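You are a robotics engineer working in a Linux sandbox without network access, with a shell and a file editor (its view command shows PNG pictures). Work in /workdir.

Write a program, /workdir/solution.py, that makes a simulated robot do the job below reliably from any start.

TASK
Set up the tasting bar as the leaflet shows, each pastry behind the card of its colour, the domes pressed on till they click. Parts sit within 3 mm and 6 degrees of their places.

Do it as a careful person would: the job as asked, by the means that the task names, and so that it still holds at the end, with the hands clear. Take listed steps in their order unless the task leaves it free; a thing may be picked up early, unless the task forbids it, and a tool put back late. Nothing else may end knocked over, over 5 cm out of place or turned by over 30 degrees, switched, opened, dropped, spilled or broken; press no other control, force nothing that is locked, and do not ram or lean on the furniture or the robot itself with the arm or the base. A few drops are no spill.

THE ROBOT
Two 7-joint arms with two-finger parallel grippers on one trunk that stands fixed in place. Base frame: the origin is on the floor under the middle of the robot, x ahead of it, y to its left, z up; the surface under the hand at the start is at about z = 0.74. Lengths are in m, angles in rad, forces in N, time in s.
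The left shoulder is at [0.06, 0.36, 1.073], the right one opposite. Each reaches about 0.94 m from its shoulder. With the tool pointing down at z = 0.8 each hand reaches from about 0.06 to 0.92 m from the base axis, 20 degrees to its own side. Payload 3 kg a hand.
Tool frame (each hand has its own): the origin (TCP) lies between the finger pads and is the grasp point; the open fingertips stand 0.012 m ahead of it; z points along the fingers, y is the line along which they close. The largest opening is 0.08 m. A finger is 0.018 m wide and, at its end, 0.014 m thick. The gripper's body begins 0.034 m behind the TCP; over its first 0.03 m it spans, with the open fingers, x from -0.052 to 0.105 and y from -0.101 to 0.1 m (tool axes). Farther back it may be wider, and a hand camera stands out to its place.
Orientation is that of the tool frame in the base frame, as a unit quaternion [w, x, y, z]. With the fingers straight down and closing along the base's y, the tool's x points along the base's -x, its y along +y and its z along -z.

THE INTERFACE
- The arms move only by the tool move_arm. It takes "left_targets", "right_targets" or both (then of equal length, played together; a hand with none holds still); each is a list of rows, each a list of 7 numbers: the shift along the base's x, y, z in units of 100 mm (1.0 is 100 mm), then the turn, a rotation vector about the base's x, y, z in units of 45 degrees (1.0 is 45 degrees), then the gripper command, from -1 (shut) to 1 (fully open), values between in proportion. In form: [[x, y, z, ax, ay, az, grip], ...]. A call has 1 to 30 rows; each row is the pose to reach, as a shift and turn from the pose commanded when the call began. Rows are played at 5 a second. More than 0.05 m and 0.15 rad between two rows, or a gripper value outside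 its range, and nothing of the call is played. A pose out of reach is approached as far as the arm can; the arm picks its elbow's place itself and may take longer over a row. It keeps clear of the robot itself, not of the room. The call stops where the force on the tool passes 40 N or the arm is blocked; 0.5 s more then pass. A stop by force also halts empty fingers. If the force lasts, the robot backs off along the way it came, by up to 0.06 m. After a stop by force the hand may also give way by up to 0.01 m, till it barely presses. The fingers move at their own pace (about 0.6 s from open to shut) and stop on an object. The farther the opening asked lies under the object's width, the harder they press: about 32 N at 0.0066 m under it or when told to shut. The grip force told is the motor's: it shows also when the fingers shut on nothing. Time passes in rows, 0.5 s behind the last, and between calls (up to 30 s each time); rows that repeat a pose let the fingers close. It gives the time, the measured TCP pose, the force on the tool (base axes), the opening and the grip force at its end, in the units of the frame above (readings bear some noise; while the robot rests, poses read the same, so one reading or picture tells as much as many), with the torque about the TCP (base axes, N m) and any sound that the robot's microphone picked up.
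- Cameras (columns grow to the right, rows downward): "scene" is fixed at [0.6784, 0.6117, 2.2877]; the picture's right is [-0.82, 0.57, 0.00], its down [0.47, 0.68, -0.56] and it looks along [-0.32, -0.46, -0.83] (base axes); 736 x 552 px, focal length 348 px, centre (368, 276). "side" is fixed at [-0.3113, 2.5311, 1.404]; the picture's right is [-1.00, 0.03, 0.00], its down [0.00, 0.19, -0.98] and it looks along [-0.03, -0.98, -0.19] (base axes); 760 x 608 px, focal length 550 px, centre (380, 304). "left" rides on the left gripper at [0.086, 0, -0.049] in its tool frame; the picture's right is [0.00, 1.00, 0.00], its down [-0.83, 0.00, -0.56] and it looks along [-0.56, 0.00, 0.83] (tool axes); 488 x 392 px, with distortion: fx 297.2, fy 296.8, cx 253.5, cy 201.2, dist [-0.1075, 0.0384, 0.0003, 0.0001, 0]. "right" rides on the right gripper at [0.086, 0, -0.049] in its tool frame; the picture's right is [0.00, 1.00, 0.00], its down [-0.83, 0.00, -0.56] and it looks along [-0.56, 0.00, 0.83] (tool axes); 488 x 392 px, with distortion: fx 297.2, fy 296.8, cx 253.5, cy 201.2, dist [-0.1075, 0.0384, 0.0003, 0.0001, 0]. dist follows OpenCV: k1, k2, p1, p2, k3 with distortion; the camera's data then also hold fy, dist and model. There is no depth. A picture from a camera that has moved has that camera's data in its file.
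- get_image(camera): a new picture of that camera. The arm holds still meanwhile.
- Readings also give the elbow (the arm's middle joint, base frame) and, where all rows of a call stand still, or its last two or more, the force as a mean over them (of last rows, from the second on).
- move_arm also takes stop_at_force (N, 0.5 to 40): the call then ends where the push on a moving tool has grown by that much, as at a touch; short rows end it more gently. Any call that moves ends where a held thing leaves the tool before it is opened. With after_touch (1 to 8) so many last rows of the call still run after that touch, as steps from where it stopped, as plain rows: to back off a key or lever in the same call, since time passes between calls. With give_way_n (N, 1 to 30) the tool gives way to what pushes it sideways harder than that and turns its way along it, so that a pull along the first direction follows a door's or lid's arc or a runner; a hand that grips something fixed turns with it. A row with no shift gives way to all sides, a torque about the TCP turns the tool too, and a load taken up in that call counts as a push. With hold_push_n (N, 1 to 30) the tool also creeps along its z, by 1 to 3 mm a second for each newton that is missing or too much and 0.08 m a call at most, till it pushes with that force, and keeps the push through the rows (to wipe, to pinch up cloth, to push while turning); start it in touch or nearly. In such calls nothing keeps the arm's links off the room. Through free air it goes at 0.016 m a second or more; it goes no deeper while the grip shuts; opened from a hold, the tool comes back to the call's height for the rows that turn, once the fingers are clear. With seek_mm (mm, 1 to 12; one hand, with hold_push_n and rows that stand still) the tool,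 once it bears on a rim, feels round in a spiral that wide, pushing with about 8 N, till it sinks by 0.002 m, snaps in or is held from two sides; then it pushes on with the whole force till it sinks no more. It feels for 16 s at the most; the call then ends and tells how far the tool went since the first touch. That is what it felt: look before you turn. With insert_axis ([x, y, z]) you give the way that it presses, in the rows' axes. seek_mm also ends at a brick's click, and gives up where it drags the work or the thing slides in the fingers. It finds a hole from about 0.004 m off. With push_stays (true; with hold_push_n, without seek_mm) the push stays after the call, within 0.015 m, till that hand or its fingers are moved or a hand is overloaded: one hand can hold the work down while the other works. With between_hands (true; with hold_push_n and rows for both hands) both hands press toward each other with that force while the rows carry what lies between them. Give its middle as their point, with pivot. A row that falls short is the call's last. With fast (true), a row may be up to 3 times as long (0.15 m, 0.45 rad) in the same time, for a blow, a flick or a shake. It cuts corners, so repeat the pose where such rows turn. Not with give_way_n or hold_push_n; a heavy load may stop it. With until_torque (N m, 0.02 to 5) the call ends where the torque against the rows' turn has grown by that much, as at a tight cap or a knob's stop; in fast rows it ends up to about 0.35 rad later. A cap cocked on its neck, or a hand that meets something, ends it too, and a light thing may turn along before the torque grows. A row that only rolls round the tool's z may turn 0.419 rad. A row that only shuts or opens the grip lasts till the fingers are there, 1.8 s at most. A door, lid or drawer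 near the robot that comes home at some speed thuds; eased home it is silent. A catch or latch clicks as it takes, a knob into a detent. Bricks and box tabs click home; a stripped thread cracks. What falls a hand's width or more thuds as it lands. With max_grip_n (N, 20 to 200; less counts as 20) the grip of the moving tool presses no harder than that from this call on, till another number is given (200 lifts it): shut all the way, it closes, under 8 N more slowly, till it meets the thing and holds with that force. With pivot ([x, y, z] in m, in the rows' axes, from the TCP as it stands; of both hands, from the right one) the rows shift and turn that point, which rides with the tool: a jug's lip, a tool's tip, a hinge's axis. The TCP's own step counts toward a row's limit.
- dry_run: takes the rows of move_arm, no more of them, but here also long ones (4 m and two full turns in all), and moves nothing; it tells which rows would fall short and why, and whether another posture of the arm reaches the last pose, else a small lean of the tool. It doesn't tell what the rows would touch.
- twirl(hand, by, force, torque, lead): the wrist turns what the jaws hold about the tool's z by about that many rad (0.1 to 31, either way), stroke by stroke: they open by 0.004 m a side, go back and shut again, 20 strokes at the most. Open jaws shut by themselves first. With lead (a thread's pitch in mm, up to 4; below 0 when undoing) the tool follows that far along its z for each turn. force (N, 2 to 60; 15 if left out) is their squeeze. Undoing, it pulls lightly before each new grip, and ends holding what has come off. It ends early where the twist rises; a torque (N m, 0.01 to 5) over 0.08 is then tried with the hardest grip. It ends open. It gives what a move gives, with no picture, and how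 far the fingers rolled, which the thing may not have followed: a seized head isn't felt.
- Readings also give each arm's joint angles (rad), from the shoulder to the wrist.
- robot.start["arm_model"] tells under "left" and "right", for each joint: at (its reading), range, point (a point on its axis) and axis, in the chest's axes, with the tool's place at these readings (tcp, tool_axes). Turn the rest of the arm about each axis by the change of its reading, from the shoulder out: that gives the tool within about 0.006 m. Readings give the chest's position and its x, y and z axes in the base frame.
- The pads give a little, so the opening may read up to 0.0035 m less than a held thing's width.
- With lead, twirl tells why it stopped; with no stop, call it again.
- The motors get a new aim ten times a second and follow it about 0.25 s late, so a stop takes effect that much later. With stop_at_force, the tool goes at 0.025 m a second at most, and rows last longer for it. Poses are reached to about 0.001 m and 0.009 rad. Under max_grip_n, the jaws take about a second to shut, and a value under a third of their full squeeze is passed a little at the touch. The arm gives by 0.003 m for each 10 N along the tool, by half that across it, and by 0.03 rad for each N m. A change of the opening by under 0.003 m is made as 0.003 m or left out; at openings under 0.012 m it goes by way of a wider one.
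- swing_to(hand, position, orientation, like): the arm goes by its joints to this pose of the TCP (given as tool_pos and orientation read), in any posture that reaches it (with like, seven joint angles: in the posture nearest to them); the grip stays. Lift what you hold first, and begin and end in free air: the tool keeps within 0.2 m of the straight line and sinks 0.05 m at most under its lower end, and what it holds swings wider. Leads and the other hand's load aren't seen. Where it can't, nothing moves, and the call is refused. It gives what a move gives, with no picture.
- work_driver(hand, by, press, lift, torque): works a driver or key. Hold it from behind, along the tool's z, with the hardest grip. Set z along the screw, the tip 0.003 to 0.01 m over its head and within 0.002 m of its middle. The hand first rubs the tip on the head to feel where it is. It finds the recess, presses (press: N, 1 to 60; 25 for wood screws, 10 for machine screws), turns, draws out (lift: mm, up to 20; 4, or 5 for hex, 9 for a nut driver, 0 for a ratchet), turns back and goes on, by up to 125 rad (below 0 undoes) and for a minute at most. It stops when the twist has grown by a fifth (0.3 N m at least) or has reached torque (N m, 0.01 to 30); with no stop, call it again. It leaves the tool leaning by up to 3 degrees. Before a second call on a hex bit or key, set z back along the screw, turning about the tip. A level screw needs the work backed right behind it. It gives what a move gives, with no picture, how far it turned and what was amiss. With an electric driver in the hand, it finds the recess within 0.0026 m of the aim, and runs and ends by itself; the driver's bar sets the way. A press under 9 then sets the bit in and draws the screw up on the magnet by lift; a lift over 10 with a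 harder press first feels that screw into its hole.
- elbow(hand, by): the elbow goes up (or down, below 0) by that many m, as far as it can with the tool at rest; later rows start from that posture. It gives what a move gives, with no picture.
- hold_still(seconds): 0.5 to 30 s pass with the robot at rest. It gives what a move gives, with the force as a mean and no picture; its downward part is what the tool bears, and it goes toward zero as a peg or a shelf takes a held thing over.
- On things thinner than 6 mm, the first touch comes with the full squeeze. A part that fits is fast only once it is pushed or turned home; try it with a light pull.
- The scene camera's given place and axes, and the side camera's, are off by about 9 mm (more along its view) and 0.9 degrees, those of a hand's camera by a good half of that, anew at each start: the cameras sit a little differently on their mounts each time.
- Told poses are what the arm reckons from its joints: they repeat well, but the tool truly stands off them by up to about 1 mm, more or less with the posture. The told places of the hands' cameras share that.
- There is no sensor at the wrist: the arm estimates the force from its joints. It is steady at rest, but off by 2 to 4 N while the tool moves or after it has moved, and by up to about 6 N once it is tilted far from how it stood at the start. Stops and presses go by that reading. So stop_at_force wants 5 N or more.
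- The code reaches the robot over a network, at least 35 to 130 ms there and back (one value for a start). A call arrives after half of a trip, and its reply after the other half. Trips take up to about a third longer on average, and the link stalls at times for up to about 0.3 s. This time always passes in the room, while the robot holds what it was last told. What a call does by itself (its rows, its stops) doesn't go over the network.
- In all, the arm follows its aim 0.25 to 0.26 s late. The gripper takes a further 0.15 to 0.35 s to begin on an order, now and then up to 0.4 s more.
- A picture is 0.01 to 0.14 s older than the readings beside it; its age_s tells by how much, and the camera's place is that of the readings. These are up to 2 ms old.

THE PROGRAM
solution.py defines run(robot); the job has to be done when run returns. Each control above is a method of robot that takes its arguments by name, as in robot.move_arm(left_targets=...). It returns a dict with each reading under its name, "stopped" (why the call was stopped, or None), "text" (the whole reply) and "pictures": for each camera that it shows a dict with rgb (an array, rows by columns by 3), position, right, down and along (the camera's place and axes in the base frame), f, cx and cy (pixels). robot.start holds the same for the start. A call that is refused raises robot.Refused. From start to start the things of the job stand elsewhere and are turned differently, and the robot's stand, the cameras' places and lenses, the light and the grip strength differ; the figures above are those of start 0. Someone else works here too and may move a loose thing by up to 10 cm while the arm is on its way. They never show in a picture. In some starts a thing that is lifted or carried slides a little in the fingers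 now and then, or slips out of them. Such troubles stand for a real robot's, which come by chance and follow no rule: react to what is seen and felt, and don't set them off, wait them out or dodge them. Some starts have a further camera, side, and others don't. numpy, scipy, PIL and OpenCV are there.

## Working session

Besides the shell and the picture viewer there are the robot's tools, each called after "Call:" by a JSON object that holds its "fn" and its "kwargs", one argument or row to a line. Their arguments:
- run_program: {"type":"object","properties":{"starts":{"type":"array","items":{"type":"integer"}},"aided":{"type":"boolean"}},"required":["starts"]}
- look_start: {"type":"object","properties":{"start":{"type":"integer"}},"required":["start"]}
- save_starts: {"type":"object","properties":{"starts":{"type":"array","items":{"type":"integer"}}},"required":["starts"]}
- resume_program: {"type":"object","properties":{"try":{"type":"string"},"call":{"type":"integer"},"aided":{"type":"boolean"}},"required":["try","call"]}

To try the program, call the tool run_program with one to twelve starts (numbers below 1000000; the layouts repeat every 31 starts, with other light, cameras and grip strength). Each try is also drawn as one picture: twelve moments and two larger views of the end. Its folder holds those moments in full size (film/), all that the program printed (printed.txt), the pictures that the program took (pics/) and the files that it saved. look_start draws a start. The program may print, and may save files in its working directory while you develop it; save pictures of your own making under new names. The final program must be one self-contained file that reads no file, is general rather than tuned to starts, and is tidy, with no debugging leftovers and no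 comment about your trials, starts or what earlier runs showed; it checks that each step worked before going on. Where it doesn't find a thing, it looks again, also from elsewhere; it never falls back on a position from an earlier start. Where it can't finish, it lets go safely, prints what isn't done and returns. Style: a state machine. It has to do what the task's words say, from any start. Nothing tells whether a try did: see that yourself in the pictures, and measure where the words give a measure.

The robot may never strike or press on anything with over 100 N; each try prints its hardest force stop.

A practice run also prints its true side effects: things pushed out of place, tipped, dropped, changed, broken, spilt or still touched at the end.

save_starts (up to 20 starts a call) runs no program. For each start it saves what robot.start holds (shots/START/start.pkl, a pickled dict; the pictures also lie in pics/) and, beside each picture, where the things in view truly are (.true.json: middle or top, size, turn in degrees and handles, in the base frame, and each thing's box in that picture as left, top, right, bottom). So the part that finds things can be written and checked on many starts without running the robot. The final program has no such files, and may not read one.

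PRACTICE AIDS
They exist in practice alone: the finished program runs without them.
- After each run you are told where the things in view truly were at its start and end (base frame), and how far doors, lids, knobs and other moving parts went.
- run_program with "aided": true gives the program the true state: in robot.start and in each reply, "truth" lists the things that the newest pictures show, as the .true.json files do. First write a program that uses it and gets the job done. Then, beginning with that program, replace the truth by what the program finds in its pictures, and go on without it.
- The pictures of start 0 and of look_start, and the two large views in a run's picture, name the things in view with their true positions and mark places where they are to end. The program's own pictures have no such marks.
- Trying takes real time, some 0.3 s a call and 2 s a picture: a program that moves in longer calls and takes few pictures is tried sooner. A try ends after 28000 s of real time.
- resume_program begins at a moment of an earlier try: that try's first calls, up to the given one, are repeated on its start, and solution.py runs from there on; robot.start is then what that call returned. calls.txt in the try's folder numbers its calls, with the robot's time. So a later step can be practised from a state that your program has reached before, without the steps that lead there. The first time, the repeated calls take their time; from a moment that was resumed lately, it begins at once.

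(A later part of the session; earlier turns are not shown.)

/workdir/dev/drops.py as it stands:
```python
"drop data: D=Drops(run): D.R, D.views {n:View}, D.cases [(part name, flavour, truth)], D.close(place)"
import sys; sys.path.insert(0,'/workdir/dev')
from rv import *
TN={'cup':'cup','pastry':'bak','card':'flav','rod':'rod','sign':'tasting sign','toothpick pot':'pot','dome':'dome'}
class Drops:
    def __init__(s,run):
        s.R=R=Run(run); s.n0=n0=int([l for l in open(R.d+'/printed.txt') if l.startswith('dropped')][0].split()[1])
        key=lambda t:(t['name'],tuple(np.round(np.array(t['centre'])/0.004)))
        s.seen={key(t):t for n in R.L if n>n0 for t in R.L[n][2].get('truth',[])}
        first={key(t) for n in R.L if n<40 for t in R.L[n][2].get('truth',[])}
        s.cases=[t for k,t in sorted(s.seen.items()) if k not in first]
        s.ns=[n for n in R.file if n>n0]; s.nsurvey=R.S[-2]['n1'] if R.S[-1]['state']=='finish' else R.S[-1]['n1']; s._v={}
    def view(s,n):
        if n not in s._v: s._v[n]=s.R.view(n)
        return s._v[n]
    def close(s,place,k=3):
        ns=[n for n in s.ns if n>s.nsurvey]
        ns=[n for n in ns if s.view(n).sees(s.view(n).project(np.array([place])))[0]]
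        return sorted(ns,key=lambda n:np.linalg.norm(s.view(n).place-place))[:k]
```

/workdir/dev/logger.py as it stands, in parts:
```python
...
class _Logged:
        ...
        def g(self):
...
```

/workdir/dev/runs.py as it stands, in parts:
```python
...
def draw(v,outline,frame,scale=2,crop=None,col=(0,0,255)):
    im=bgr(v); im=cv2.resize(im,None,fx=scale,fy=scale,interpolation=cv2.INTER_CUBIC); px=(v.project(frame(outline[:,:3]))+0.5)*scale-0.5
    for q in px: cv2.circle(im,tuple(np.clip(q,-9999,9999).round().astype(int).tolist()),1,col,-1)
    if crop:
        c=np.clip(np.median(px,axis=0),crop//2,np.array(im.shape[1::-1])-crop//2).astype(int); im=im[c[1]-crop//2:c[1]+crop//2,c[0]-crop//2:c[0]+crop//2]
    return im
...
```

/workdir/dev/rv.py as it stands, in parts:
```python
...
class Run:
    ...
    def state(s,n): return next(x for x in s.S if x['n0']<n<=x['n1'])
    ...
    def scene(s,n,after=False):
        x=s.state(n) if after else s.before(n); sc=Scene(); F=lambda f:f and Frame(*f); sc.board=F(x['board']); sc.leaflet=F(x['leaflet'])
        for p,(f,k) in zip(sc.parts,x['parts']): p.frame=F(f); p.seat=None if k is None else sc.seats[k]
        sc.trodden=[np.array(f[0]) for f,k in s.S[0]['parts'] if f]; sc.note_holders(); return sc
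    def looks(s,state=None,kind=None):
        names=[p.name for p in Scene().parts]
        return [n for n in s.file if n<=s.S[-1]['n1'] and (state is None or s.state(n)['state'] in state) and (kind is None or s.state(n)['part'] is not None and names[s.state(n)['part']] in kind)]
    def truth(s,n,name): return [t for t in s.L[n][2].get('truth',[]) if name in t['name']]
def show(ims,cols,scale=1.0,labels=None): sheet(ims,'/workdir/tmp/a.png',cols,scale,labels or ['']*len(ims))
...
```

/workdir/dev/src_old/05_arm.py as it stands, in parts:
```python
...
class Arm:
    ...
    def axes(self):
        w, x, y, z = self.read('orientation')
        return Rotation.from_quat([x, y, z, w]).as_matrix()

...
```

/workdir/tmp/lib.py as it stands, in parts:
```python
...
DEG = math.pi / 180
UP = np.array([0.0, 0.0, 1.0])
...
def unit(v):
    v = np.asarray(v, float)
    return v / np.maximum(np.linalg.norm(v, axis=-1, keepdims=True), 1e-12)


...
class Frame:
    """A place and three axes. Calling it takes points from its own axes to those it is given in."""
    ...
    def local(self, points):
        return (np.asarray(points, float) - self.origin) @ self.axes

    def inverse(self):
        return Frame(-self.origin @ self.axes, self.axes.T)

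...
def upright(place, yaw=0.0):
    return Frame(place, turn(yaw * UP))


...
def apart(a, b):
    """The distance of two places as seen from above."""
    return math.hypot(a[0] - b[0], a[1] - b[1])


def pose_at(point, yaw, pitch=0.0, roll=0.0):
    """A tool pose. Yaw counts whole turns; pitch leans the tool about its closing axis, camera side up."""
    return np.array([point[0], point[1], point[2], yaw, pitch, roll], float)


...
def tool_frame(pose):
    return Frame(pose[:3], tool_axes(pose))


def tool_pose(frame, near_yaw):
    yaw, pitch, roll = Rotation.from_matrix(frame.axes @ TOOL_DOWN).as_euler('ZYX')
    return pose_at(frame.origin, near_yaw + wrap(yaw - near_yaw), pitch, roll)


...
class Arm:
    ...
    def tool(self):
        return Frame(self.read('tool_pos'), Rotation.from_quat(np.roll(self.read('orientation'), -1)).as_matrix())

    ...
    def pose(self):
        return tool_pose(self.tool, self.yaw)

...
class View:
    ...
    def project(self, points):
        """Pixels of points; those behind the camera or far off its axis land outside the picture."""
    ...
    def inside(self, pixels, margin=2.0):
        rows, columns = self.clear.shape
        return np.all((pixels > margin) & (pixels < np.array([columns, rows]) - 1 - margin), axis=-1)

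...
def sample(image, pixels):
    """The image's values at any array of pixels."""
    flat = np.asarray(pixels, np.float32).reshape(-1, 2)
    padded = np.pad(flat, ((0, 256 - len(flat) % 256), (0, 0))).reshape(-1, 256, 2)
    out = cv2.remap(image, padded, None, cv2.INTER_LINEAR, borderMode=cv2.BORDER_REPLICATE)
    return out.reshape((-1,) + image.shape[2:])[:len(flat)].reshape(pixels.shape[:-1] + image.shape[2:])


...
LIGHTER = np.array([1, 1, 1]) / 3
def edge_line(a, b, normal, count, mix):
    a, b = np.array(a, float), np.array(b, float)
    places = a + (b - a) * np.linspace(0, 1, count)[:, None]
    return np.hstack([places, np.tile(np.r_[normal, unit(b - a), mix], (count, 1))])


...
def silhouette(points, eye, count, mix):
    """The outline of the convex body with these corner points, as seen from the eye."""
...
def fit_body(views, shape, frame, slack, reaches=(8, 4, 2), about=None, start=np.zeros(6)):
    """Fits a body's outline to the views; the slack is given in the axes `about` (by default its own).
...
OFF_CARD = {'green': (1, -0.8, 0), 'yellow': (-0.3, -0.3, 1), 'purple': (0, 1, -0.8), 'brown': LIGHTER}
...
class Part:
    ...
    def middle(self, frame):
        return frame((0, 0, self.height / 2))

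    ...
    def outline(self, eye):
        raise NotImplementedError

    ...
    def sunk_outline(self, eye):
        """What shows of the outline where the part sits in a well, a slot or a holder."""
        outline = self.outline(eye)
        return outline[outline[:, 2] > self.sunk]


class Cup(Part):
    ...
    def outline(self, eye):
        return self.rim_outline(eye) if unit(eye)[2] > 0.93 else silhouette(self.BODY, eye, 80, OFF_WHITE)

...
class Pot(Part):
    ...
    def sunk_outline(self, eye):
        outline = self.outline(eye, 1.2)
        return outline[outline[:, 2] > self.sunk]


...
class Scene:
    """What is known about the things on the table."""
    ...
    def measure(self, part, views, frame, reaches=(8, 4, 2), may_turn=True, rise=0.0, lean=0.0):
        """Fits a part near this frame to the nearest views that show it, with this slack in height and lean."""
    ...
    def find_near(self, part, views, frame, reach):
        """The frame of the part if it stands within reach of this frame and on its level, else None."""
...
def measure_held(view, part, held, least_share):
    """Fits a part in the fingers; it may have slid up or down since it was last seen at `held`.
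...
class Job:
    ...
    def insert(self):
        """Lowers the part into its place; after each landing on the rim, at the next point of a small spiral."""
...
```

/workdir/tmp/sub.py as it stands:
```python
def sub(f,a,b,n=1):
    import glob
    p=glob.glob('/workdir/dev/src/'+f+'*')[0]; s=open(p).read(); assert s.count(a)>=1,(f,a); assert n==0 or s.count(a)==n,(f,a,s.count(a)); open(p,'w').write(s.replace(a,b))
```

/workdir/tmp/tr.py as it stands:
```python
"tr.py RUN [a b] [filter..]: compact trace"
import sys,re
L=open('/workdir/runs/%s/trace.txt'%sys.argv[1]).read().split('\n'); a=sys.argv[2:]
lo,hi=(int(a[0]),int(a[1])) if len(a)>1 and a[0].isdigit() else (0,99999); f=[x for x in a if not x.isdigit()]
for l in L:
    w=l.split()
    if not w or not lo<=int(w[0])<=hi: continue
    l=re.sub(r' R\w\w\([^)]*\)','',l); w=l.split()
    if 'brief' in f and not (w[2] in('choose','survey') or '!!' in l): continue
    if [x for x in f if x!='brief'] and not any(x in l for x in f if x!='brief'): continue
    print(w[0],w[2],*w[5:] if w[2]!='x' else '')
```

```bash
cd /workdir && python3 tmp/tr.py 029_start0 brief | grep -v brown_card | cut -c1-120 | head -40; python3 tmp/tr.py 029_start19 brief | cut -c1-120
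```

```text
0 survey None None Rcal(0.98 1994) Rcal(0.98 1619) missing
410 choose green_card r cost 7 yaw -5>0 pitch 0 Seat
425 survey green_card r missing
480 choose green_card r cost 15 yaw 85>90 pitch 10 Spot
504 choose green_card l cost 24 yaw -180>-135 pitch 42 Spot
531 choose green_card l cost 2 yaw -135>-180 pitch 0 Seat
559 choose yellow_card r cost 7 yaw -7>0 pitch 0 Seat
577 survey yellow_card r missing
631 choose yellow_card r cost 18 yaw 182>90 pitch 10 Spot
655 choose yellow_card l cost 25 yaw -180>-90 pitch 42 Spot
683 choose yellow_card l cost 3 yaw -90>-180 pitch 0 Seat
718 choose purple_card r cost 9 yaw -7>0 pitch -10 Seat
744 choose purple_card r cost 9 yaw -7>0 pitch -10 Seat
744 survey purple_card r missing
789 choose purple_card r cost 9 yaw -7>0 pitch -10 Seat
789 choose rod r cost 3 yaw 20>20 pitch -10 Seat
804 survey rod r missing
858 choose rod l cost 15 yaw -160>-120 pitch 35 Spot
885 choose rod l cost 2 yaw -120>-120 pitch 0 Seat
910 choose rod l cost 2 yaw -120>-120 pitch 0 Seat
925 survey rod l missing brown card
979 survey rod l missing
1018 choose rod l cost 3 yaw 0>0 pitch 0 Seat
1042 choose sign r cost 4 yaw 96>90 pitch 0 Seat
1059 survey sign r missing
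1113 choose sign l cost 4 yaw -83>-90 pitch 10 Seat
1137 choose sign l cost 4 yaw -83>-90 pitch 10 Seat
1137 survey sign l missing
1183 choose sign l cost 4 yaw -83>-90 pitch 10 Seat
0 survey None None Rcal(0.95 1966) Rcal(0.96 1039) missing
48 choose brown_card r cost 6 yaw -0>-1 pitch 0 Seat
63 survey brown_card r missing
117 choose yellow_card r cost 7 yaw 0>-1 pitch -10 Seat
132 survey yellow_card r missing
187 choose yellow_card l cost 18 yaw 40>-90 pitch -8 Spot
214 choose yellow_card l cost 21 yaw 90>-91 pitch 42 Spot
242 choose yellow_card l cost 3 yaw -92>-181 pitch 0 Seat
268 choose green_card l cost 8 yaw -0>-1 pitch -20 Seat
283 survey green_card l missing
338 choose green_card l cost 13 yaw -1>0 pitch 10 Spot
353 carry green_card l H(0.0,0.0 p0.0 y0.0 0.21 19) !!slipped out
357 survey green_card l missing
410 choose green_card l cost 19 yaw -1>-91 pitch 42 Spot
417 grasp green_card l !!not between the fingers
421 survey green_card l missing
475 choose green_card l cost 22 yaw -2>-91 pitch 42 Spot
501 check green_card l !!did not stay where it was set down
503 survey green_card l missing
558 choose green_card l cost 13 yaw -91>-90 pitch -10 Spot
585 choose green_card l cost 19 yaw -91>-91 pitch 42 Spot
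608 check green_card l !!did not stay where it was set down
610 survey green_card l missing
665 choose brown_card l cost 18 yaw -90>-90 pitch -20 Spot
692 choose brown_card l cost 19 yaw 0>-91 pitch 42 Spot
719 choose brown_card l cost 3 yaw -91>-181 pitch 0 Seat
745 choose rod l cost 6 yaw -10>-10 pitch 10 Spot
768 choose purple_card l cost 7 yaw -0>-1 pitch 0 Seat
783 survey purple_card l missing
837 choose purple_card l cost 7 yaw -0>-1 pitch 0 Seat
837 choose rod l cost 3 yaw 0>-1 pitch 10 Seat
855 survey rod l missing
909 choose rod l cost 11 yaw 121>80 pitch 35 Spot
937 choose rod l cost 3 yaw 80>79 pitch 0 Seat
955 survey rod l missing
1009 choose rod l cost 3 yaw 0>-1 pitch 0 Seat
1016 grasp rod l left7.1 !!the hand met something on its way down
1020 survey rod l missing
1074 choose rod l cost 3 yaw 30>29 pitch 0 Seat
1081 grasp rod l left7.2 !!the hand met something on its way down
1085 survey rod l missing
1138 choose rod l cost 3 yaw -30>-31 pitch 0 Seat
1145 grasp rod l left7.2 !!the hand met something on its way down
1149 survey rod l missing
1203 choose rod l cost 3 yaw -30>-31 pitch 10 Seat
1228 choose rod l cost 3 yaw -70>-71 pitch 0 Seat
1232 grasp rod l left7.1 !!the hand met something on its way down
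1236 survey rod l missing
1289 choose rod l cost 4 yaw -100>-101 pitch 0 Seat
1296 grasp rod l left7.1 !!the hand met something on its way down
1300 survey rod l missing
1354 choose rod l cost 4 yaw -50>-51 pitch 20 Seat
1379 choose sign l cost 5 yaw -89>-91 pitch 0 Seat
1394 survey sign l missing
1449 choose sign r cost 4 yaw 90>89 pitch 0 Seat
1454 grasp sign r !!not between the fingers
1458 survey sign r missing
1512 choose sign l cost 5 yaw -90>-91 pitch 0 Seat
1536 choose sign l cost 5 yaw -90>-91 pitch 0 Seat
1536 survey sign l missing
1581 choose sign l cost 5 yaw -90>-91 pitch 0 Seat
```

```bash
cd /workdir && cat > tmp/tt.py <<'E'
"tt.py RUN name a b: truth of a thing at each look, and the believed frame (held or known)"
import sys; sys.path.insert(0,'/workdir/dev')
from drops import *
R=Run(sys.argv[1]); name=sys.argv[2]; a,b=map(int,sys.argv[3:5]); last=None
for n in R.file:
    if not a<=n<=b: continue
    x=R.state(n); sc=R.scene(n,True); p=sc.parts[x['part']] if x['part'] is not None and str(sc.parts[x['part']])==name else next(q for q in sc.parts if str(q)==name)
    if x['state']=='survey' and n!=max(m for m in R.file if m<=x['n1']): continue
    T=[t for m in range(n,x['n0'] if x['state']=='survey' else n-1,-1) for t in R.truth(m,TN[p.name]) if (p.flavour or '') in t['name']]
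    h=R.L[n][1]['camera']; rd=R.rd[n]; tool=Frame(rd[h+'_tool_pos'],Rotation.from_quat(np.roll(rd[h+'_orientation'],-1)).as_matrix())
    f=tool@Frame(*x['held']) if x['held'] and not p.frame and n==max(m for m in R.file if m<=x['n1']) else p.frame
    if f: T.sort(key=lambda t:apart(t['centre'],p.middle(f)))
    t=T[0] if T else None
    print(n,x['state'],t and (t['centre'],t['yaw'],t['tilt']),f and 'err %s tilt %.0f'%(t and np.round((p.middle(f)-t['centre'])*1e3).astype(int).tolist(),f.tilt/DEG),'w%.1f'%(rd[h+'_grip_width']*1e3))
E
python3 tmp/tt.py 029_start0 "brown card" 48 410; python3 tmp/tt.py 029_start19 "green card" 283 665
```

```text
48 survey ([0.794, -0.246, 0.768], -97.0, 0) err [1, 0, 0] tilt 0 w80.0
52 approach ([0.794, -0.246, 0.768], -97.0, 0) err [2, 0, 0] tilt 0 w64.0
55 grasp ([0.794, -0.246, 0.768], -97.0, 0) None w64.0
59 grasp ([0.793, -0.246, 0.798], -97.0, 0) err [2, 0, 2] tilt 0 w49.9
62 aim ([0.596, -0.036, 0.834], -89.0, 1) None w49.9
65 aim ([0.596, -0.037, 0.799], -90.0, 1) err [0, -1, 1] tilt 7 w49.9
70 aim ([0.598, -0.037, 0.806], -90.0, 7) err [0, 0, -16] tilt 0 w49.9
75 check ([0.557, -0.038, 0.741], -90.0, 90) None w58.9
131 survey ([0.557, -0.038, 0.741], -90.0, 90) err [1, 0, 0] tilt 90 w80.0
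135 approach ([0.557, -0.038, 0.741], -90.0, 90) None w62.0
192 survey ([0.557, -0.038, 0.741], -90.0, 90) err [1, 0, 0] tilt 90 w80.0
198 approach ([0.557, -0.038, 0.741], -90.0, 90) err [1, 0, 0] tilt 90 w62.0
201 grasp ([0.557, -0.038, 0.741], -90.0, 90) None w62.0
206 grasp ([0.557, -0.038, 0.771], -90.0, 90) err [0, 0, 1] tilt 90 w49.1
209 aim ([0.48, -0.18, 0.802], -90.0, 90) None w49.1
212 aim ([0.481, -0.18, 0.752], -90.0, 92) err [-1, 0, 1] tilt 90 w49.1
218 check ([0.482, -0.18, 0.741], -90.0, 90) err [1, 0, 0] tilt 90 w59.3
223 approach ([0.482, -0.18, 0.741], -90.0, 90) err [-1, 0, 0] tilt 90 w62.0
226 grasp ([0.482, -0.18, 0.741], -90.0, 90) None w62.0
231 grasp ([0.482, -0.179, 0.77], -90.0, 90) err [0, -1, 0] tilt 90 w49.1
234 aim ([0.606, 0.237, 0.846], -45.0, 3) None w49.1
237 aim ([0.606, 0.237, 0.796], -45.0, 2) err [2, 1, 4] tilt 0 w49.1
243 check ([0.621, 0.283, 0.741], -64.0, 90) None w58.9
300 survey ([0.621, 0.283, 0.741], -64.0, 90) err [1, 0, 0] tilt 90 w80.0
307 approach ([0.621, 0.283, 0.741], -64.0, 90) err [1, 0, 0] tilt 90 w47.2
310 grasp ([0.621, 0.283, 0.741], -64.0, 90) None w47.2
315 grasp ([0.621, 0.283, 0.771], -64.0, 90) err [1, 0, 0] tilt 90 w35.1
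318 aim ([0.48, -0.179, 0.803], -90.0, 90) None w35.1
321 aim ([0.481, -0.179, 0.753], -90.0, 90) err [0, -1, 0] tilt 90 w35.1
327 check ([0.48, -0.18, 0.741], -90.0, 90) err [0, -1, 0] tilt 90 w45.2
334 approach ([0.48, -0.18, 0.741], -90.0, 90) err [1, -1, 0] tilt 90 w62.0
337 grasp ([0.48, -0.18, 0.741], -90.0, 90) None w62.0
342 grasp ([0.479, -0.181, 0.772], -91.0, 90) err [2, 0, 1] tilt 88 w48.8
345 aim ([0.609, -0.134, 0.846], -134.0, 3) None w48.8
348 aim ([0.608, -0.135, 0.798], -135.0, 3) err [1, 1, 2] tilt 0 w48.8
354 check ([0.621, -0.165, 0.759], -129.0, 109) None w58.9
410 survey ([0.621, -0.165, 0.759], -129.0, 109) err [3, 0, 5] tilt 116 w80.0
338 survey ([0.61, 0.218, 0.771], -91.0, 90) err [0, 0, 0] tilt 90 w80.0
345 approach ([0.61, 0.218, 0.771], -91.0, 90) err [0, 0, 0] tilt 90 w60.9
348 grasp ([0.61, 0.218, 0.771], -91.0, 90) None w60.9
353 grasp ([0.61, 0.218, 0.801], -91.0, 90) err [0, 0, 0] tilt 91 w49.0
356 carry ([0.521, 0.512, 0.741], -91.0, 90) None w40.3
410 survey ([0.521, 0.512, 0.741], -91.0, 90) err [0, 0, 0] tilt 90 w80.0
417 approach ([0.521, 0.512, 0.741], -91.0, 90) err [1, -1, 0] tilt 90 w63.2
420 grasp ([0.479, 0.544, 0.741], -92.0, 90) None w63.2
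475 survey ([0.479, 0.544, 0.741], -92.0, 90) err [0, -1, 0] tilt 90 w80.0
482 approach ([0.479, 0.544, 0.741], -92.0, 90) err [0, 0, 0] tilt 90 w60.9
485 grasp ([0.479, 0.544, 0.741], -92.0, 90) None w60.9
490 grasp ([0.479, 0.544, 0.771], -92.0, 90) err [0, -1, 0] tilt 90 w49.0
493 aim ([0.57, 0.375, 0.847], 179.0, 0) None w49.0
496 aim ([0.57, 0.374, 0.799], 179.0, 1) err [0, 0, 1] tilt 0 w49.0
502 check None None w58.9
558 survey ([0.572, 0.415, 0.741], 179.0, 90) err [0, 0, 0] tilt 90 w80.0
565 approach ([0.572, 0.415, 0.741], 179.0, 90) err [0, -1, 0] tilt 90 w60.9
568 grasp ([0.572, 0.415, 0.741], 179.0, 90) None w60.9
573 grasp ([0.573, 0.415, 0.772], 179.0, 90) err [-1, -1, 0] tilt 90 w49.0
576 aim ([0.52, 0.521, 0.803], -179.0, 90) None w49.0
579 aim ([0.52, 0.522, 0.753], 180.0, 89) err [0, -1, 0] tilt 90 w49.0
585 check ([0.52, 0.522, 0.741], 180.0, 90) err [0, -1, 0] tilt 90 w58.9
589 approach ([0.52, 0.522, 0.741], 180.0, 90) err [0, -1, 0] tilt 90 w62.1
592 grasp ([0.52, 0.522, 0.741], 180.0, 90) None w62.1
597 grasp ([0.52, 0.522, 0.771], 180.0, 90) err [0, 0, 0] tilt 90 w49.0
600 aim ([0.57, 0.374, 0.847], 179.0, 0) None w49.0
603 aim ([0.57, 0.374, 0.799], 178.0, 1) err [0, 0, 1] tilt 0 w49.0
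609 check None None w58.9
665 survey ([0.572, 0.424, 0.741], 179.0, 90) err [0, -1, 0] tilt 90 w80.0
```

```bash
cd /workdir && cat > tmp/rd.py <<'E'
"rd.py RUN a b: readings of the acting hand"
import sys; sys.path.insert(0,'/workdir/dev')
from rv import *
R=Run(sys.argv[1])
for a,b in zip(sys.argv[2::2],sys.argv[3::2]):
  for n in range(int(a),int(b)+1):
    name,kw,r=R.L[n]
    if name!='move_arm': continue
    h='left' if 'left_targets' in kw else 'right'; T=np.array(kw[h+'_targets'])
    f=Frame(r[h+'_tool_pos'],Rotation.from_quat(np.roll(r[h+'_orientation'],-1)).as_matrix())
    print(n,h[0],len(T),np.round(T[-1,:3]*100,1),np.round(np.array(r[h+'_tool_pos'])*1e3,1),np.round(tool_pose(f,0)[3:]/DEG,1),np.round(r[h+'_ft_force'],1),'w%.1f'%(r[h+'_grip_width']*1e3),(r['stopped'] or '')[:14])
  print()
E
python3 tmp/rd.py 029_start0 237 241 348 352 523 528 674 680; python3 tmp/rd.py 029_start19 496 500 603 607 233 239 711 716
```

```text
238 l 2 [-0.1  0.2 -7.5] [617.  248.1 804.9] [-135.1  -47.7    0.6] [0.4 0.  0.3] w49.1 
239 l 11 [ -0.   -0.1 -10.1] [618.2 249.  803.8] [-135.2  -48.1    0.4] [ 0.5 -0.4 -0.5] w49.1 stopped in row
240 l 10 [ 0.  0. -9.] [617.6 248.3 803.8] [-135.2  -48.1    0.4] [ 0.3 -0.9 -0.5] w49.1 stopped in row
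241 l 3 [0. 0. 0.] [617.6 248.3 803.8] [-135.2  -48.1    0.4] [ 0.4 -0.9 -0.7] w58.9 

349 r 2 [-0.1  0.4 -7.9] [ 598.6 -123.8  804. ] [-44.6 -45.5  -0.3] [-1.9  1.   1.3] w48.8 
350 r 10 [-0.  -0.2 -9.8] [ 598.9 -124.2  801.8] [-44.6 -45.5  -0.3] [-1.7  0.5  0.8] w48.8 stopped in row
351 r 8 [ 0.   0.  -7.6] [ 598.8 -124.1  801.8] [-44.6 -45.5  -0.3] [-2.2  1.1  1.1] w48.8 stopped in row
352 r 3 [0. 0. 0.] [ 598.8 -124.2  801.8] [-44.6 -45.5  -0.3] [-2.1  1.1  0.5] w58.9 

523 l 2 [-0.9  0.1 -3. ] [616.8 248.4 857.7] [-1.348e+02 -4.880e+01  1.000e-01] [-0.3 -0.9 -1.5] w49.1 
524 l 12 [  0.1  -0.4 -45.8] [616.5 247.2 811.4] [-134.6  -48.3   -0.2] [ 1.8  0.5 -0.8] w49.1 
526 l 2 [ 0.4  0.8 -7.5] [617.2 248.2 804. ] [-135.2  -48.6    0.4] [0.4 0.4 0. ] w49.1 
527 l 11 [ -0.3  -0.2 -10.1] [617.5 248.2 800.5] [-135.2  -48.6    0.4] [ 0.4  0.9 -0.5] w49.1 stopped in row
528 l 7 [ 0.   0.  -6.6] [617.2 248.6 800.5] [-135.2  -48.6    0.4] [-0.2  1.  -1.2] w49.1 stopped in row

675 l 2 [-0.1 -0.4 -3. ] [690.7 252.5 856.4] [-89.9 -47.7   0.1] [ 1.1 -0.5 -1.8] w49.1 
676 l 12 [  0.6   0.4 -44.8] [691.5 252.4 811.8] [-89.9 -47.7   0.1] [-0.2  0.4 -0.2] w49.1 
678 l 3 [-0.2 -0.  -8.2] [691.7 253.2 802.5] [-89.8 -47.6   0. ] [ 0.7  0.5 -0.2] w49.1 
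679 l 9 [-0.4 -0.8 -8.9] [691.  252.  800.3] [-89.5 -48.1  -0.4] [0.4 0.2 0.8] w49.1 stopped in row
680 l 7 [ 0.   0.  -6.7] [691.  252.1 800.3] [-89.5 -48.1  -0.4] [0.5 0.2 0.8] w49.1 stopped in row

497 l 3 [ 0.2  0.2 -8. ] [570.3 387.4 804.1] [-90.8 -47.6  -0.6] [ 0.  -2.1 -2.1] w49.0 
498 l 10 [-0.  -0.1 -9.9] [571.2 387.8 800.8] [-91.4 -47.7   0.1] [ 1.1 -1.6 -2.9] w49.0 stopped in row
499 l 7 [ 0.   0.  -6.6] [571.2 387.8 800.8] [-91.2 -47.7   0. ] [ 0.2 -2.5 -3. ] w49.0 stopped in row
500 l 3 [0. 0. 0.] [571.2 387.8 800.8] [-91.2 -47.7   0. ] [ 0.3 -2.5 -3.2] w58.9 

604 l 2 [ 0.4 -0.2 -7.7] [569.8 387.4 803.8] [-91.2 -48.1   0.4] [ 0.5 -3.1 -3. ] w49.0 
605 l 10 [ 0.4 -0.  -9.8] [570.8 387.5 800.6] [-91.7 -47.5   0.2] [ 0.3 -3.4 -2.6] w49.0 stopped in row
606 l 7 [ 0.   0.  -6.6] [570.8 387.6 800.6] [-91.7 -47.5   0.2] [ 0.7 -3.1 -2.7] w49.0 stopped in row
607 l 3 [0. 0. 0.] [570.8 387.6 800.6] [-91.7 -47.5   0.2] [ 0.7 -3.1 -2.6] w58.9 

234 l 2 [ 0.3 -1.  -3. ] [570.7 387.2 856.7] [-90.6 -48.4  -1. ] [ 0.7 -2.6 -3.9] w49.0 
235 l 12 [ -0.2   0.6 -45.4] [570.6 387.9 811. ] [-90.6 -48.4  -0.3] [-0.7 -3.  -2.5] w49.0 
237 l 2 [-0.1 -0.1 -7.7] [570.7 387.5 803.5] [-90.1 -47.9  -1. ] [-1.5 -2.6 -2.1] w49.0 
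238 l 11 [ -0.2   0.3 -10.2] [570.6 388.2 800. ] [-90.6 -48.4  -1. ] [-0.6 -3.1 -1.2] w49.0 stopped in row
239 l 7 [ 0.   0.  -6.7] [570.5 388.3 800. ] [-90.7 -48.3  -0.8] [-1.2 -1.3 -2. ] w49.0 stopped in row

711 l 2 [ 0.3  0.3 -3. ] [570.8 387.1 857.5] [-91.5 -48.3   0.6] [-0.4 -2.9 -2.2] w49.0 
712 l 12 [ -0.7   0.4 -45.6] [569.7 387.5 811.5] [-91.9 -47.7   0.5] [ 0.1 -2.7 -2. ] w49.0 
714 l 2 [ 0.4  0.  -7.6] [570.1 388.  804.2] [-90.9 -48.3  -0.2] [ 0.9 -2.3 -2.8] w49.0 
715 l 11 [  0.   -0.5 -10.3] [569.9 387.  800.5] [-91.9 -48.2   0.5] [ 0.8 -2.  -2.5] w49.0 stopped in row
716 l 7 [ 0.   0.  -6.6] [569.9 387.  800.5] [-91.9 -48.2   0.5] [ 1.5 -2.1 -2.3] w49.0 stopped in row
```

```bash
cd /workdir && cat > tmp/b1.py <<'E'
import sys; sys.path.insert(0,'/workdir/dev')
from drops import *
ims=[];lab=[]
for run,ns in (('029_start0',(55,59,62,65,70)),('026_start4',None)):
    R=Run(run)
    if ns is None: ns=[n for n in R.looks(['aim'],['card'])][1::2][:4]+[R.looks(['aim'],['card'])[-1]]
    for n in ns:
        v=R.view(n); ims.append(cv2.resize(bgr(v)[130:330,140:370],None,fx=1,fy=1)); lab.append(str(n))
show(ims,5,1.0,lab)
E
python3 tmp/b1.py
```

```text
(no output)
```

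View /workdir/tmp/a.png

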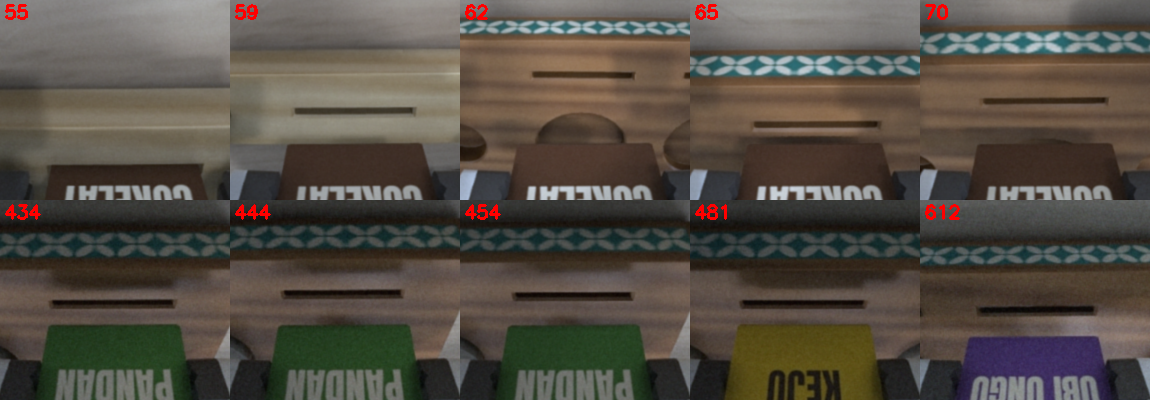

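```bash
cd /workdir && cat > tmp/b1.py <<'E'
import sys; sys.path.insert(0,'/workdir/dev')
from drops import *
acc={}
X,Z=np.meshgrid(np.arange(-.027,.027,.0002),np.arange(.038,-.002,-.0002))
for run in ('026_start1','026_start4','026_start5','026_start23','029_start0','029_start19'):
    R=Run(run)
    for n in R.looks(['grasp','aim'],['card']):
        x=R.state(n)
        if not x['held'] or n!=x['n1']: continue
        p=Scene().parts[x['part']]; v=R.view(n); f=v.tool@Frame(*x['held'])
        fit=fit_body([v],p.outline,f,(.0005,.002,.001,.05,.005,.02),(4,2,2))
        if fit.share<.88: continue
        s=np.sign(fit.frame.local(v.place)[1]); P=np.stack([-s*X,0*X+s*.0015,Z],-1); px=v.project(fit.frame(P))
        if not v.inside(px[10:-10,20:-20]).all(): continue
        im=sample(v.light,px); acc.setdefault(p.flavour,[]).append(im-np.median(im[120:180,50:-50]))
ims=[]
for k,l in acc.items():
    m=np.mean(l,0); ims.append(cv2.cvtColor(np.clip(128+m*100,0,255).astype(np.uint8),8))
    e=[]
    for im in l:
        pr=np.abs(im[:,85:-85].mean(1)); g=np.gradient(cv2.GaussianBlur(pr[:,None],(1,0),0,sigmaY=1.5)[:,0]); e.append((Z[18+np.argmax(g[18:60]),0],Z[60+np.argmin(g[60:130]),0]))
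    print(k,len(l),np.round(np.median(e,0)*1e3,1),np.round(np.std(e,0)*1e3,1))
cv2.imwrite('tmp/a.png',np.hstack(ims))
E
python3 tmp/b1.py; cat dev/t_held.py
```

```text
brown 23 [30.6 18.8] [0.2 0.3]
purple 14 [30.4 19.3] [0.2 0.2]
green 21 [30.8 19. ] [0.2 0.3]
yellow 20 [30.7 19.6] [0.5 0.5]
"t_held.py kinds RUN.. : in-hand fits from the hold as it was at the closing"
import sys; sys.path.insert(0,'/workdir/dev')
from rv import *
P=Scene().parts
for run in sys.argv[2:]:
    R=Run(run)
    for i,x in enumerate(R.S):
        p=P[x['part'] or 0]
        if x['state']!='grasp' or x['next']!='CARRY' or p.name[:2] not in sys.argv[1]: continue
        ns=[n for n in R.file if x['n0']<n<=x['n1']]; v=R.view(ns[0]); f=R.scene(ns[0]).measure(p,[v],Frame(*R.S[i-1]['parts'][x['part']][0]),may_turn=False).frame
        h=R.L[ns[0]][1]['camera']; rd=R.rd[ns[1]-2]; pose=tool_pose(Frame(rd[h+'_tool_pos'],Rotation.from_quat(np.roll(rd[h+'_orientation'],-1)).as_matrix()),x['goal'][3])
        held=tool_frame(pose_at(pose,x['goal'][3],pose[4])).inverse()@f; held.origin[1]=0; o=[]; odd=False
        j=i+1
        while j<len(R.S) and R.S[j]['state'] in('carry','aim'): j+=1
        for n in [n for n in R.file if ns[1]<=n<=R.S[j-1]['n1']][:3]:
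            v=R.view(n); fit=measure_held(v,p,held,.7); lv=upright(v.tool.origin,tool_pose(v.tool,0)[3]); d=(lv.local(fit.frame.origin)-lv.local((v.tool@held).origin))*1e3
            o.append('%d(%.1f,%.1f %.2f)'%(n,d[0],d[2],fit.share)); odd|=abs(d[2])>1 or fit.share<.55; held=v.tool.inverse()@fit.frame
        if odd or len(sys.argv[1])<6: print(run[9:],str(p)[:9],'p%.0f'%(pose[4]/DEG),*o)
```

View /workdir/tmp/a.png

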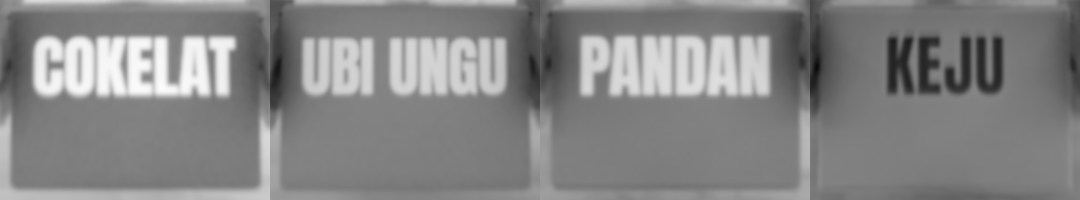

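```bash
cd /workdir && cat > dev/t_card.py <<'E'
"card fits against the truth: approach, grasp, in hand, check"
import sys; sys.path.insert(0,'/workdir/dev')
from drops import *
out={k:[] for k in('approach','grasp','both','held0','held','check')}
for run in ('026_start1','026_start4','026_start5','026_start23','028_start0','028_start19','029_start0','029_start19'):
    R=Run(run)
    for i,x in enumerate(R.S):
        if x['state']!='grasp' or x['part'] is None or x['part']<16: continue
        ns=[n for n in R.file if x['n0']<n<=x['n1']]; na=R.S[i-1]['n1']
        if not ns: continue
        sc=R.scene(na); p=sc.parts[x['part']]
        if not p.frame or p.frame.tilt>.1: continue
        def err(key,n,f,fit):
            T=[t for t in R.truth(n,'flav') if p.flavour in t['name']]
            if T:
                e=(p.middle(f)-T[0]['centre'])*1e3; nrm=unit(f.axes[:,1]*[1,1,0]); out[key].append((e@nrm,e[2],f.tilt/DEG-T[0]['tilt'],fit.share,run[1:3]+run[9:],n,p.flavour[0]))
        va,vg=R.view(na),R.view(ns[0]); f=sc.find_near(p,[va],p.frame,.015)
        if not f: print('not found',run,na); continue
        err('approach',na,f,sc.measure(p,[va],f)); g=sc.measure(p,[vg],f,may_turn=False); err('grasp',ns[0],g.frame,g)
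        b=sc.measure(p,[va,vg],g.frame,(6,3,2),may_turn=False,rise=.001); err('both',ns[0],b.frame,b)
        if x['next']!='CARRY': continue
        h=R.L[ns[0]][1]['camera']; rd=R.rd[ns[1]-2]; pose=tool_pose(Frame(rd[h+'_tool_pos'],Rotation.from_quat(np.roll(rd[h+'_orientation'],-1)).as_matrix()),x['goal'][3])
        held=tool_frame(pose_at(pose,x['goal'][3],pose[4])).inverse()@b.frame; held.origin[1]=0; j=i+1; best=.7
        while j<len(R.S) and R.S[j]['state'] in('carry','aim'): j+=1
        for k,n in enumerate([n for n in R.file if ns[1]<=n<=R.S[j-1]['n1']][:3]):
            v=R.view(n); fit=measure_held(v,p,held,best); best=max(best,fit.share); held=v.tool.inverse()@fit.frame; err('held' if k else 'held0',n,fit.frame,fit)
        while j<len(R.S) and R.S[j]['state'] in('insert','aim','release'): j+=1
        if j<len(R.S) and R.S[j]['state']=='check' and R.S[j]['next']=='CHOOSE' and R.S[j]['seat'] is not None:
            n=R.S[j]['n1']; fit=sc.measure(p,[R.view(n)],sc.board@sc.seats[R.S[j]['seat']].frame); err('check',n,fit.frame,fit)
for k,l in out.items():
    a=np.array([e[:4] for e in l]); print(k,len(l),'rms n,z,tilt',np.round(np.sqrt((a[:,:3]**2).mean(0)),2),'share',np.round(np.percentile(a[:,3],[0,10,50]),2),*['%s/%d%s(%.0f,%.0f,%.0f,%.2f)'%(*e[4:],*e[:4]) for e in l if abs(e[0])>2.3 or abs(e[1])>2.5 or abs(e[2])>3.2 or e[3]<.5][:9])
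E
python3 dev/t_card.py
python3 - <<'E'
import sys; sys.path.insert(0,'tmp')
from sub import sub
sub('15','''# An outline is an array with a row per edge point: place, outward normal, tangent, and the mix of
# (red, green, blue) that rises outward across the edge.''','''# An outline is an array with a row per edge point: place, outward normal, tangent, and the mix of (red, green, blue)
# that rises outward across the edge. The tangent's length tells over how many pixels to each side the edge is averaged.''')
sub('15','def edge_line(a, b, normal, count, mix):','def edge_line(a, b, normal, count, mix, spread=1.0):')
sub('15','np.r_[normal, unit(b - a), mix]','np.r_[normal, spread * unit(b - a), mix]')
sub('15','''        profile = sum(sample(image, scan + k * along[:, None]) for k in (-1, 0, 1)) / 3''','''        spread = along * np.linalg.norm(outline[:, 6:9], axis=1, keepdims=True)
        profile = sum(sample(image, scan + k * spread[:, None]) for k in (-1, 0, 1)) / 3''')
sub('25','''    LETTERING = (0.018, 0.033)      # it comes so near to the sides that it would be taken for them
''','''    LETTERING = (0.0191, 0.0306)
''')
sub('25','''        outline = silhouette(self.SHEET, eye, 120, np.array(OFF_CARD[self.flavour]))
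        return outline[(outline[:, 2] < self.LETTERING[0]) | (outline[:, 2] > self.LETTERING[1])]
''','''        """Its edges, but not beside the lettering, which would be taken for them; and the foot and top of the lettering."""
        edges = silhouette(self.SHEET, eye, 120, np.array(OFF_CARD[self.flavour]))
        edges = edges[np.abs(edges[:, 2] - np.mean(self.LETTERING)) > 0.0075]
        x, off_letters = (0.01, LIGHTER) if self.flavour == 'yellow' else (0.017, -LIGHTER)
        y = math.copysign(self.half[1], eye[1])
        lines = [edge_line((-x, y, z), (x, y, z), side * UP, 25, off_letters, 3.0) for side, z in zip((-1, 1), self.LETTERING)]
        return np.vstack([edges] + lines * bool(abs(unit(eye - self.height * UP)[1]) > 0.25))
''')
E
python3 dev/t_card.py
```

```text
approach 39 rms n,z,tilt [1.53 0.   0.  ] share [0.75 0.83 0.93] 280/265p(3,0,0,0.88) 2819/121y(4,0,0,0.82) 2919/121y(4,0,0,0.88)
grasp 39 rms n,z,tilt [2.37 0.   0.  ] share [0.33 0.62 0.84] 261/524p(3,0,0,0.84) 264/423g(3,0,0,0.69) 264/591p(2,0,0,0.87) 2623/897g(2,0,0,0.80) 280/55b(4,0,0,0.85) 280/223g(4,0,0,0.87) 280/245y(3,0,0,0.87) 280/268p(7,0,0,0.82) 2819/55b(-1,0,0,0.46)
both 39 rms n,z,tilt [1.03 0.81 0.  ] share [0.65 0.71 0.91]
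held0 37 rms n,z,tilt [1.45 0.8  2.44] share [0.68 0.73 0.89] 261/506b(1,-0,3,0.75) 261/597y(1,1,5,0.87) 265/572y(0,0,4,0.80) 2623/879y(1,-1,4,0.98) 280/272p(1,1,4,0.98) 2819/168g(-0,1,4,0.99) 290/421g(2,1,1,0.89) 290/573y(0,1,5,0.74) 290/697y(-3,-0,1,0.90)
held 56 rms n,z,tilt [1.63 0.77 1.94] share [0.68 0.81 0.9 ] 261/512b(3,-1,2,0.82) 264/478y(3,-0,0,0.89) 264/481y(3,0,-1,0.68) 2623/882y(1,0,-4,0.89) 280/252y(3,0,-2,0.88) 280/255y(3,0,-1,0.94) 2819/131y(3,-0,3,0.83) 2819/134y(3,-0,-2,0.82) 2819/172g(0,1,-4,0.97)
check 26 rms n,z,tilt [2.28 0.   3.48] share [0.61 0.7  0.91] 261/564p(0,0,-5,1.00) 261/586g(2,0,-4,0.91) 261/623y(3,0,-3,0.86) 264/492y(-4,0,-5,0.89) 265/536b(-3,0,-5,0.61) 265/561g(-0,0,-4,0.98) 265/623p(-2,0,-4,0.92) 2623/890y(2,0,-4,0.80) 2623/936b(-4,0,0,0.83)
approach 39 rms n,z,tilt [1.08 0.   0.  ] share [0.66 0.84 0.95] 280/265p(3,0,0,0.84)
grasp 39 rms n,z,tilt [2.28 0.   0.  ] share [0.46 0.57 0.79] 261/502b(3,0,0,0.63) 261/524p(2,0,0,0.64) 261/593y(3,0,0,0.56) 264/423g(3,0,0,0.84) 264/470y(3,0,0,0.65) 280/55b(3,0,0,0.86) 280/223g(3,0,0,0.79) 280/245y(2,0,0,0.85) 280/268p(5,0,0,0.58)
both 39 rms n,z,tilt [0.64 0.8  0.  ] share [0.63 0.7  0.86]
held0 37 rms n,z,tilt [1.2  0.85 2.04] share [0.66 0.72 0.87] 280/249y(3,0,1,0.87) 280/272p(1,1,4,0.94) 2819/168g(-0,1,3,0.97)
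held 56 rms n,z,tilt [1.32 0.84 1.64] share [0.69 0.82 0.92] 2623/677p(2,-1,1,0.76) 280/252y(3,0,-2,0.91) 280/255y(3,0,-1,0.94) 280/275p(1,1,-4,0.91) 2819/175g(-0,0,-4,0.99) 290/735p(3,0,-2,0.82) 290/738p(3,1,-2,0.86)
check 26 rms n,z,tilt [1.51 0.   3.48] share [0.51 0.59 0.75] 261/564p(0,0,-5,0.77) 261/586g(2,0,-4,0.72) 264/492y(1,0,-5,0.68) 265/536b(-1,0,-5,0.79) 265/561g(-0,0,-4,0.89) 265/623p(-1,0,-4,0.54) 2623/890y(1,0,-4,0.74) 280/238g(3,0,-4,0.74) 280/261y(3,0,-4,0.95)
```

```bash
cd /workdir && sed -i "s/print(k,len(l),'rms n,z,tilt'/print(k,len(l),'mean',np.round(a[:,:3].mean(0),2),'rms n,z,tilt'/; s/\[:9\])$/[:0])/" dev/t_card.py && python3 dev/t_card.py && cat > tmp/b1.py <<'E'
import sys; sys.path.insert(0,'/workdir/dev')
from drops import *
ims=[];lab=[]
for run,n,k in (('026_start1',593,17),('028_start0',268,18),('026_start4',423,16),('029_start0',55,19)):
    R=Run(run); sc=R.scene(n); p=sc.parts[k]; v=R.view(n); t=[t for t in R.truth(n,'flav') if p.flavour in t['name']][0]
    f=upright((*t['centre'][:2],.75),t['yaw']*DEG); g=sc.measure(p,[v],f,may_turn=False); h=sc.measure(p,[v],f,may_turn=False,rise=.003)
    print(n,np.round((g.frame.origin-f.origin)*1e3,1),round(g.share,2),np.round((h.frame.origin-f.origin)*1e3,1),round(h.share,2),round(tool_pose(v.tool,0)[4]/DEG))
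    im=draw(v,p.sunk_outline(f.local(v.place)),f,2); c=v.project(p.middle(f))*2; ims.append(cv2.getRectSubPix(im,(330,220),(float(c[0]),float(c[1])+30))); lab.append(str(n))
show(ims,4,1.0,lab)
E
python3 tmp/b1.py
```

```text
approach 39 mean [0.67 0.   0.  ] rms n,z,tilt [1.08 0.   0.  ] share [0.66 0.84 0.95]
grasp 39 mean [1.68 0.   0.  ] rms n,z,tilt [2.28 0.   0.  ] share [0.46 0.57 0.79]
both 39 mean [0.21 0.69 0.  ] rms n,z,tilt [0.64 0.8  0.  ] share [0.63 0.7  0.86]
held0 37 mean [0.64 0.69 1.88] rms n,z,tilt [1.2  0.85 2.04] share [0.66 0.72 0.87]
held 56 mean [ 0.7   0.68 -0.11] rms n,z,tilt [1.32 0.84 1.64] share [0.69 0.82 0.92]
check 26 mean [ 0.89  0.   -2.88] rms n,z,tilt [1.51 0.   3.48] share [0.51 0.59 0.75]
593 [ 2.8 -0.8  0. ] 0.56 [ 5.1  1.  -1. ] 0.81 -10
268 [ 5.1 -1.7  0. ] 0.6 [ 2.  -0.2  1.3] 0.7 -10
423 [2.8 0.7 0. ] 0.84 [0.8 0.1 0.9] 0.93 -10
55 [ 2.7 -0.7  0. ] 0.84 [ 1.1 -0.   1. ] 0.88 0
```

View /workdir/tmp/a.png

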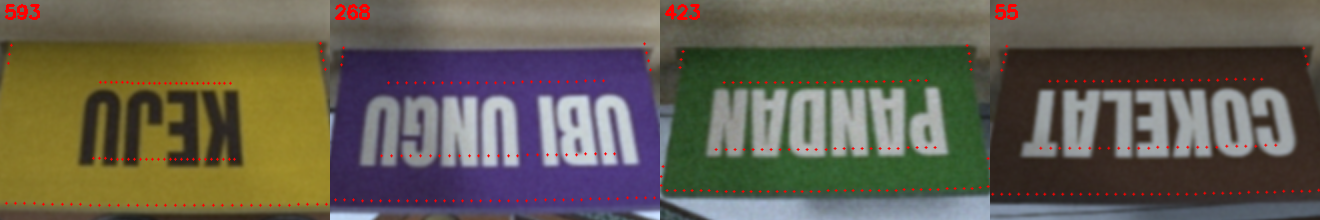

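```bash
cd /workdir && cat > dev/t_miss.py <<'E'
"t_miss.py RUN..: misses per insertion by kind, and where the good try lay from the first (tool x, y in mm)"
import sys; sys.path.insert(0,'/workdir/dev')
from drops import *
P=Scene().parts; out={}
for run in sys.argv[1:]:
    R=Run(run); cur=[]
    for i,x in enumerate(R.S):
        if x['state']=='carry': cur=[]
        if x['state']=='insert' and x['seat'] is not None:
            n=max(m for m in range(x['n0']+1,x['n1']+1) if 'stop_at_force' in R.L[m][1]); h='left' if 'left_targets' in R.L[n][1] else 'right'
            n=x['n0']+1; cur.append(np.array(R.rd[n][h+'_tool_pos']))
            if x['next'] in('RELEASE','PRESS','PUT_BACK'):
                d=upright((0,0,0),x['goal'][3]).local(cur[-1]-cur[0])*1e3
                out.setdefault(P[x['part']].name,[]).append((len(cur)-1,-d[0],d[1],x['goal'][4]/DEG))
for k,l in out.items(): print(k,len(l),'first try %d'%sum(e[0]==0 for e in l),*['%d(%.1f,%.1f p%.0f)'%e for e in l if e[0]])
E
python3 dev/t_miss.py 026_start1 026_start4 026_start5 026_start23 028_start0 028_start19 029_start0 029_start19
```

```text
cup 16 first try 16
pastry 16 first try 16
dome 16 first try 11 4(1.6,0.2 p0) 1(0.0,0.3 p-0) 1(0.7,0.9 p-0) 1(-0.3,0.0 p0) 5(-0.1,-1.1 p0)
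card 28 first try 16 5(1.3,0.2 p-14) 3(0.9,1.6 p-9) 4(-0.8,0.1 p-10) 1(-1.4,-0.4 p-11) 7(-1.1,1.1 p0) 2(-0.1,0.4 p1) 1(1.1,0.3 p-11) 3(0.5,1.9 p-10) 13(0.3,1.2 p-15) 3(-1.3,1.7 p-12) 1(0.3,0.1 p-7) 2(0.1,-1.4 p2)
toothpick pot 4 first try 4
rod 15 first try 15
sign 7 first try 7
```

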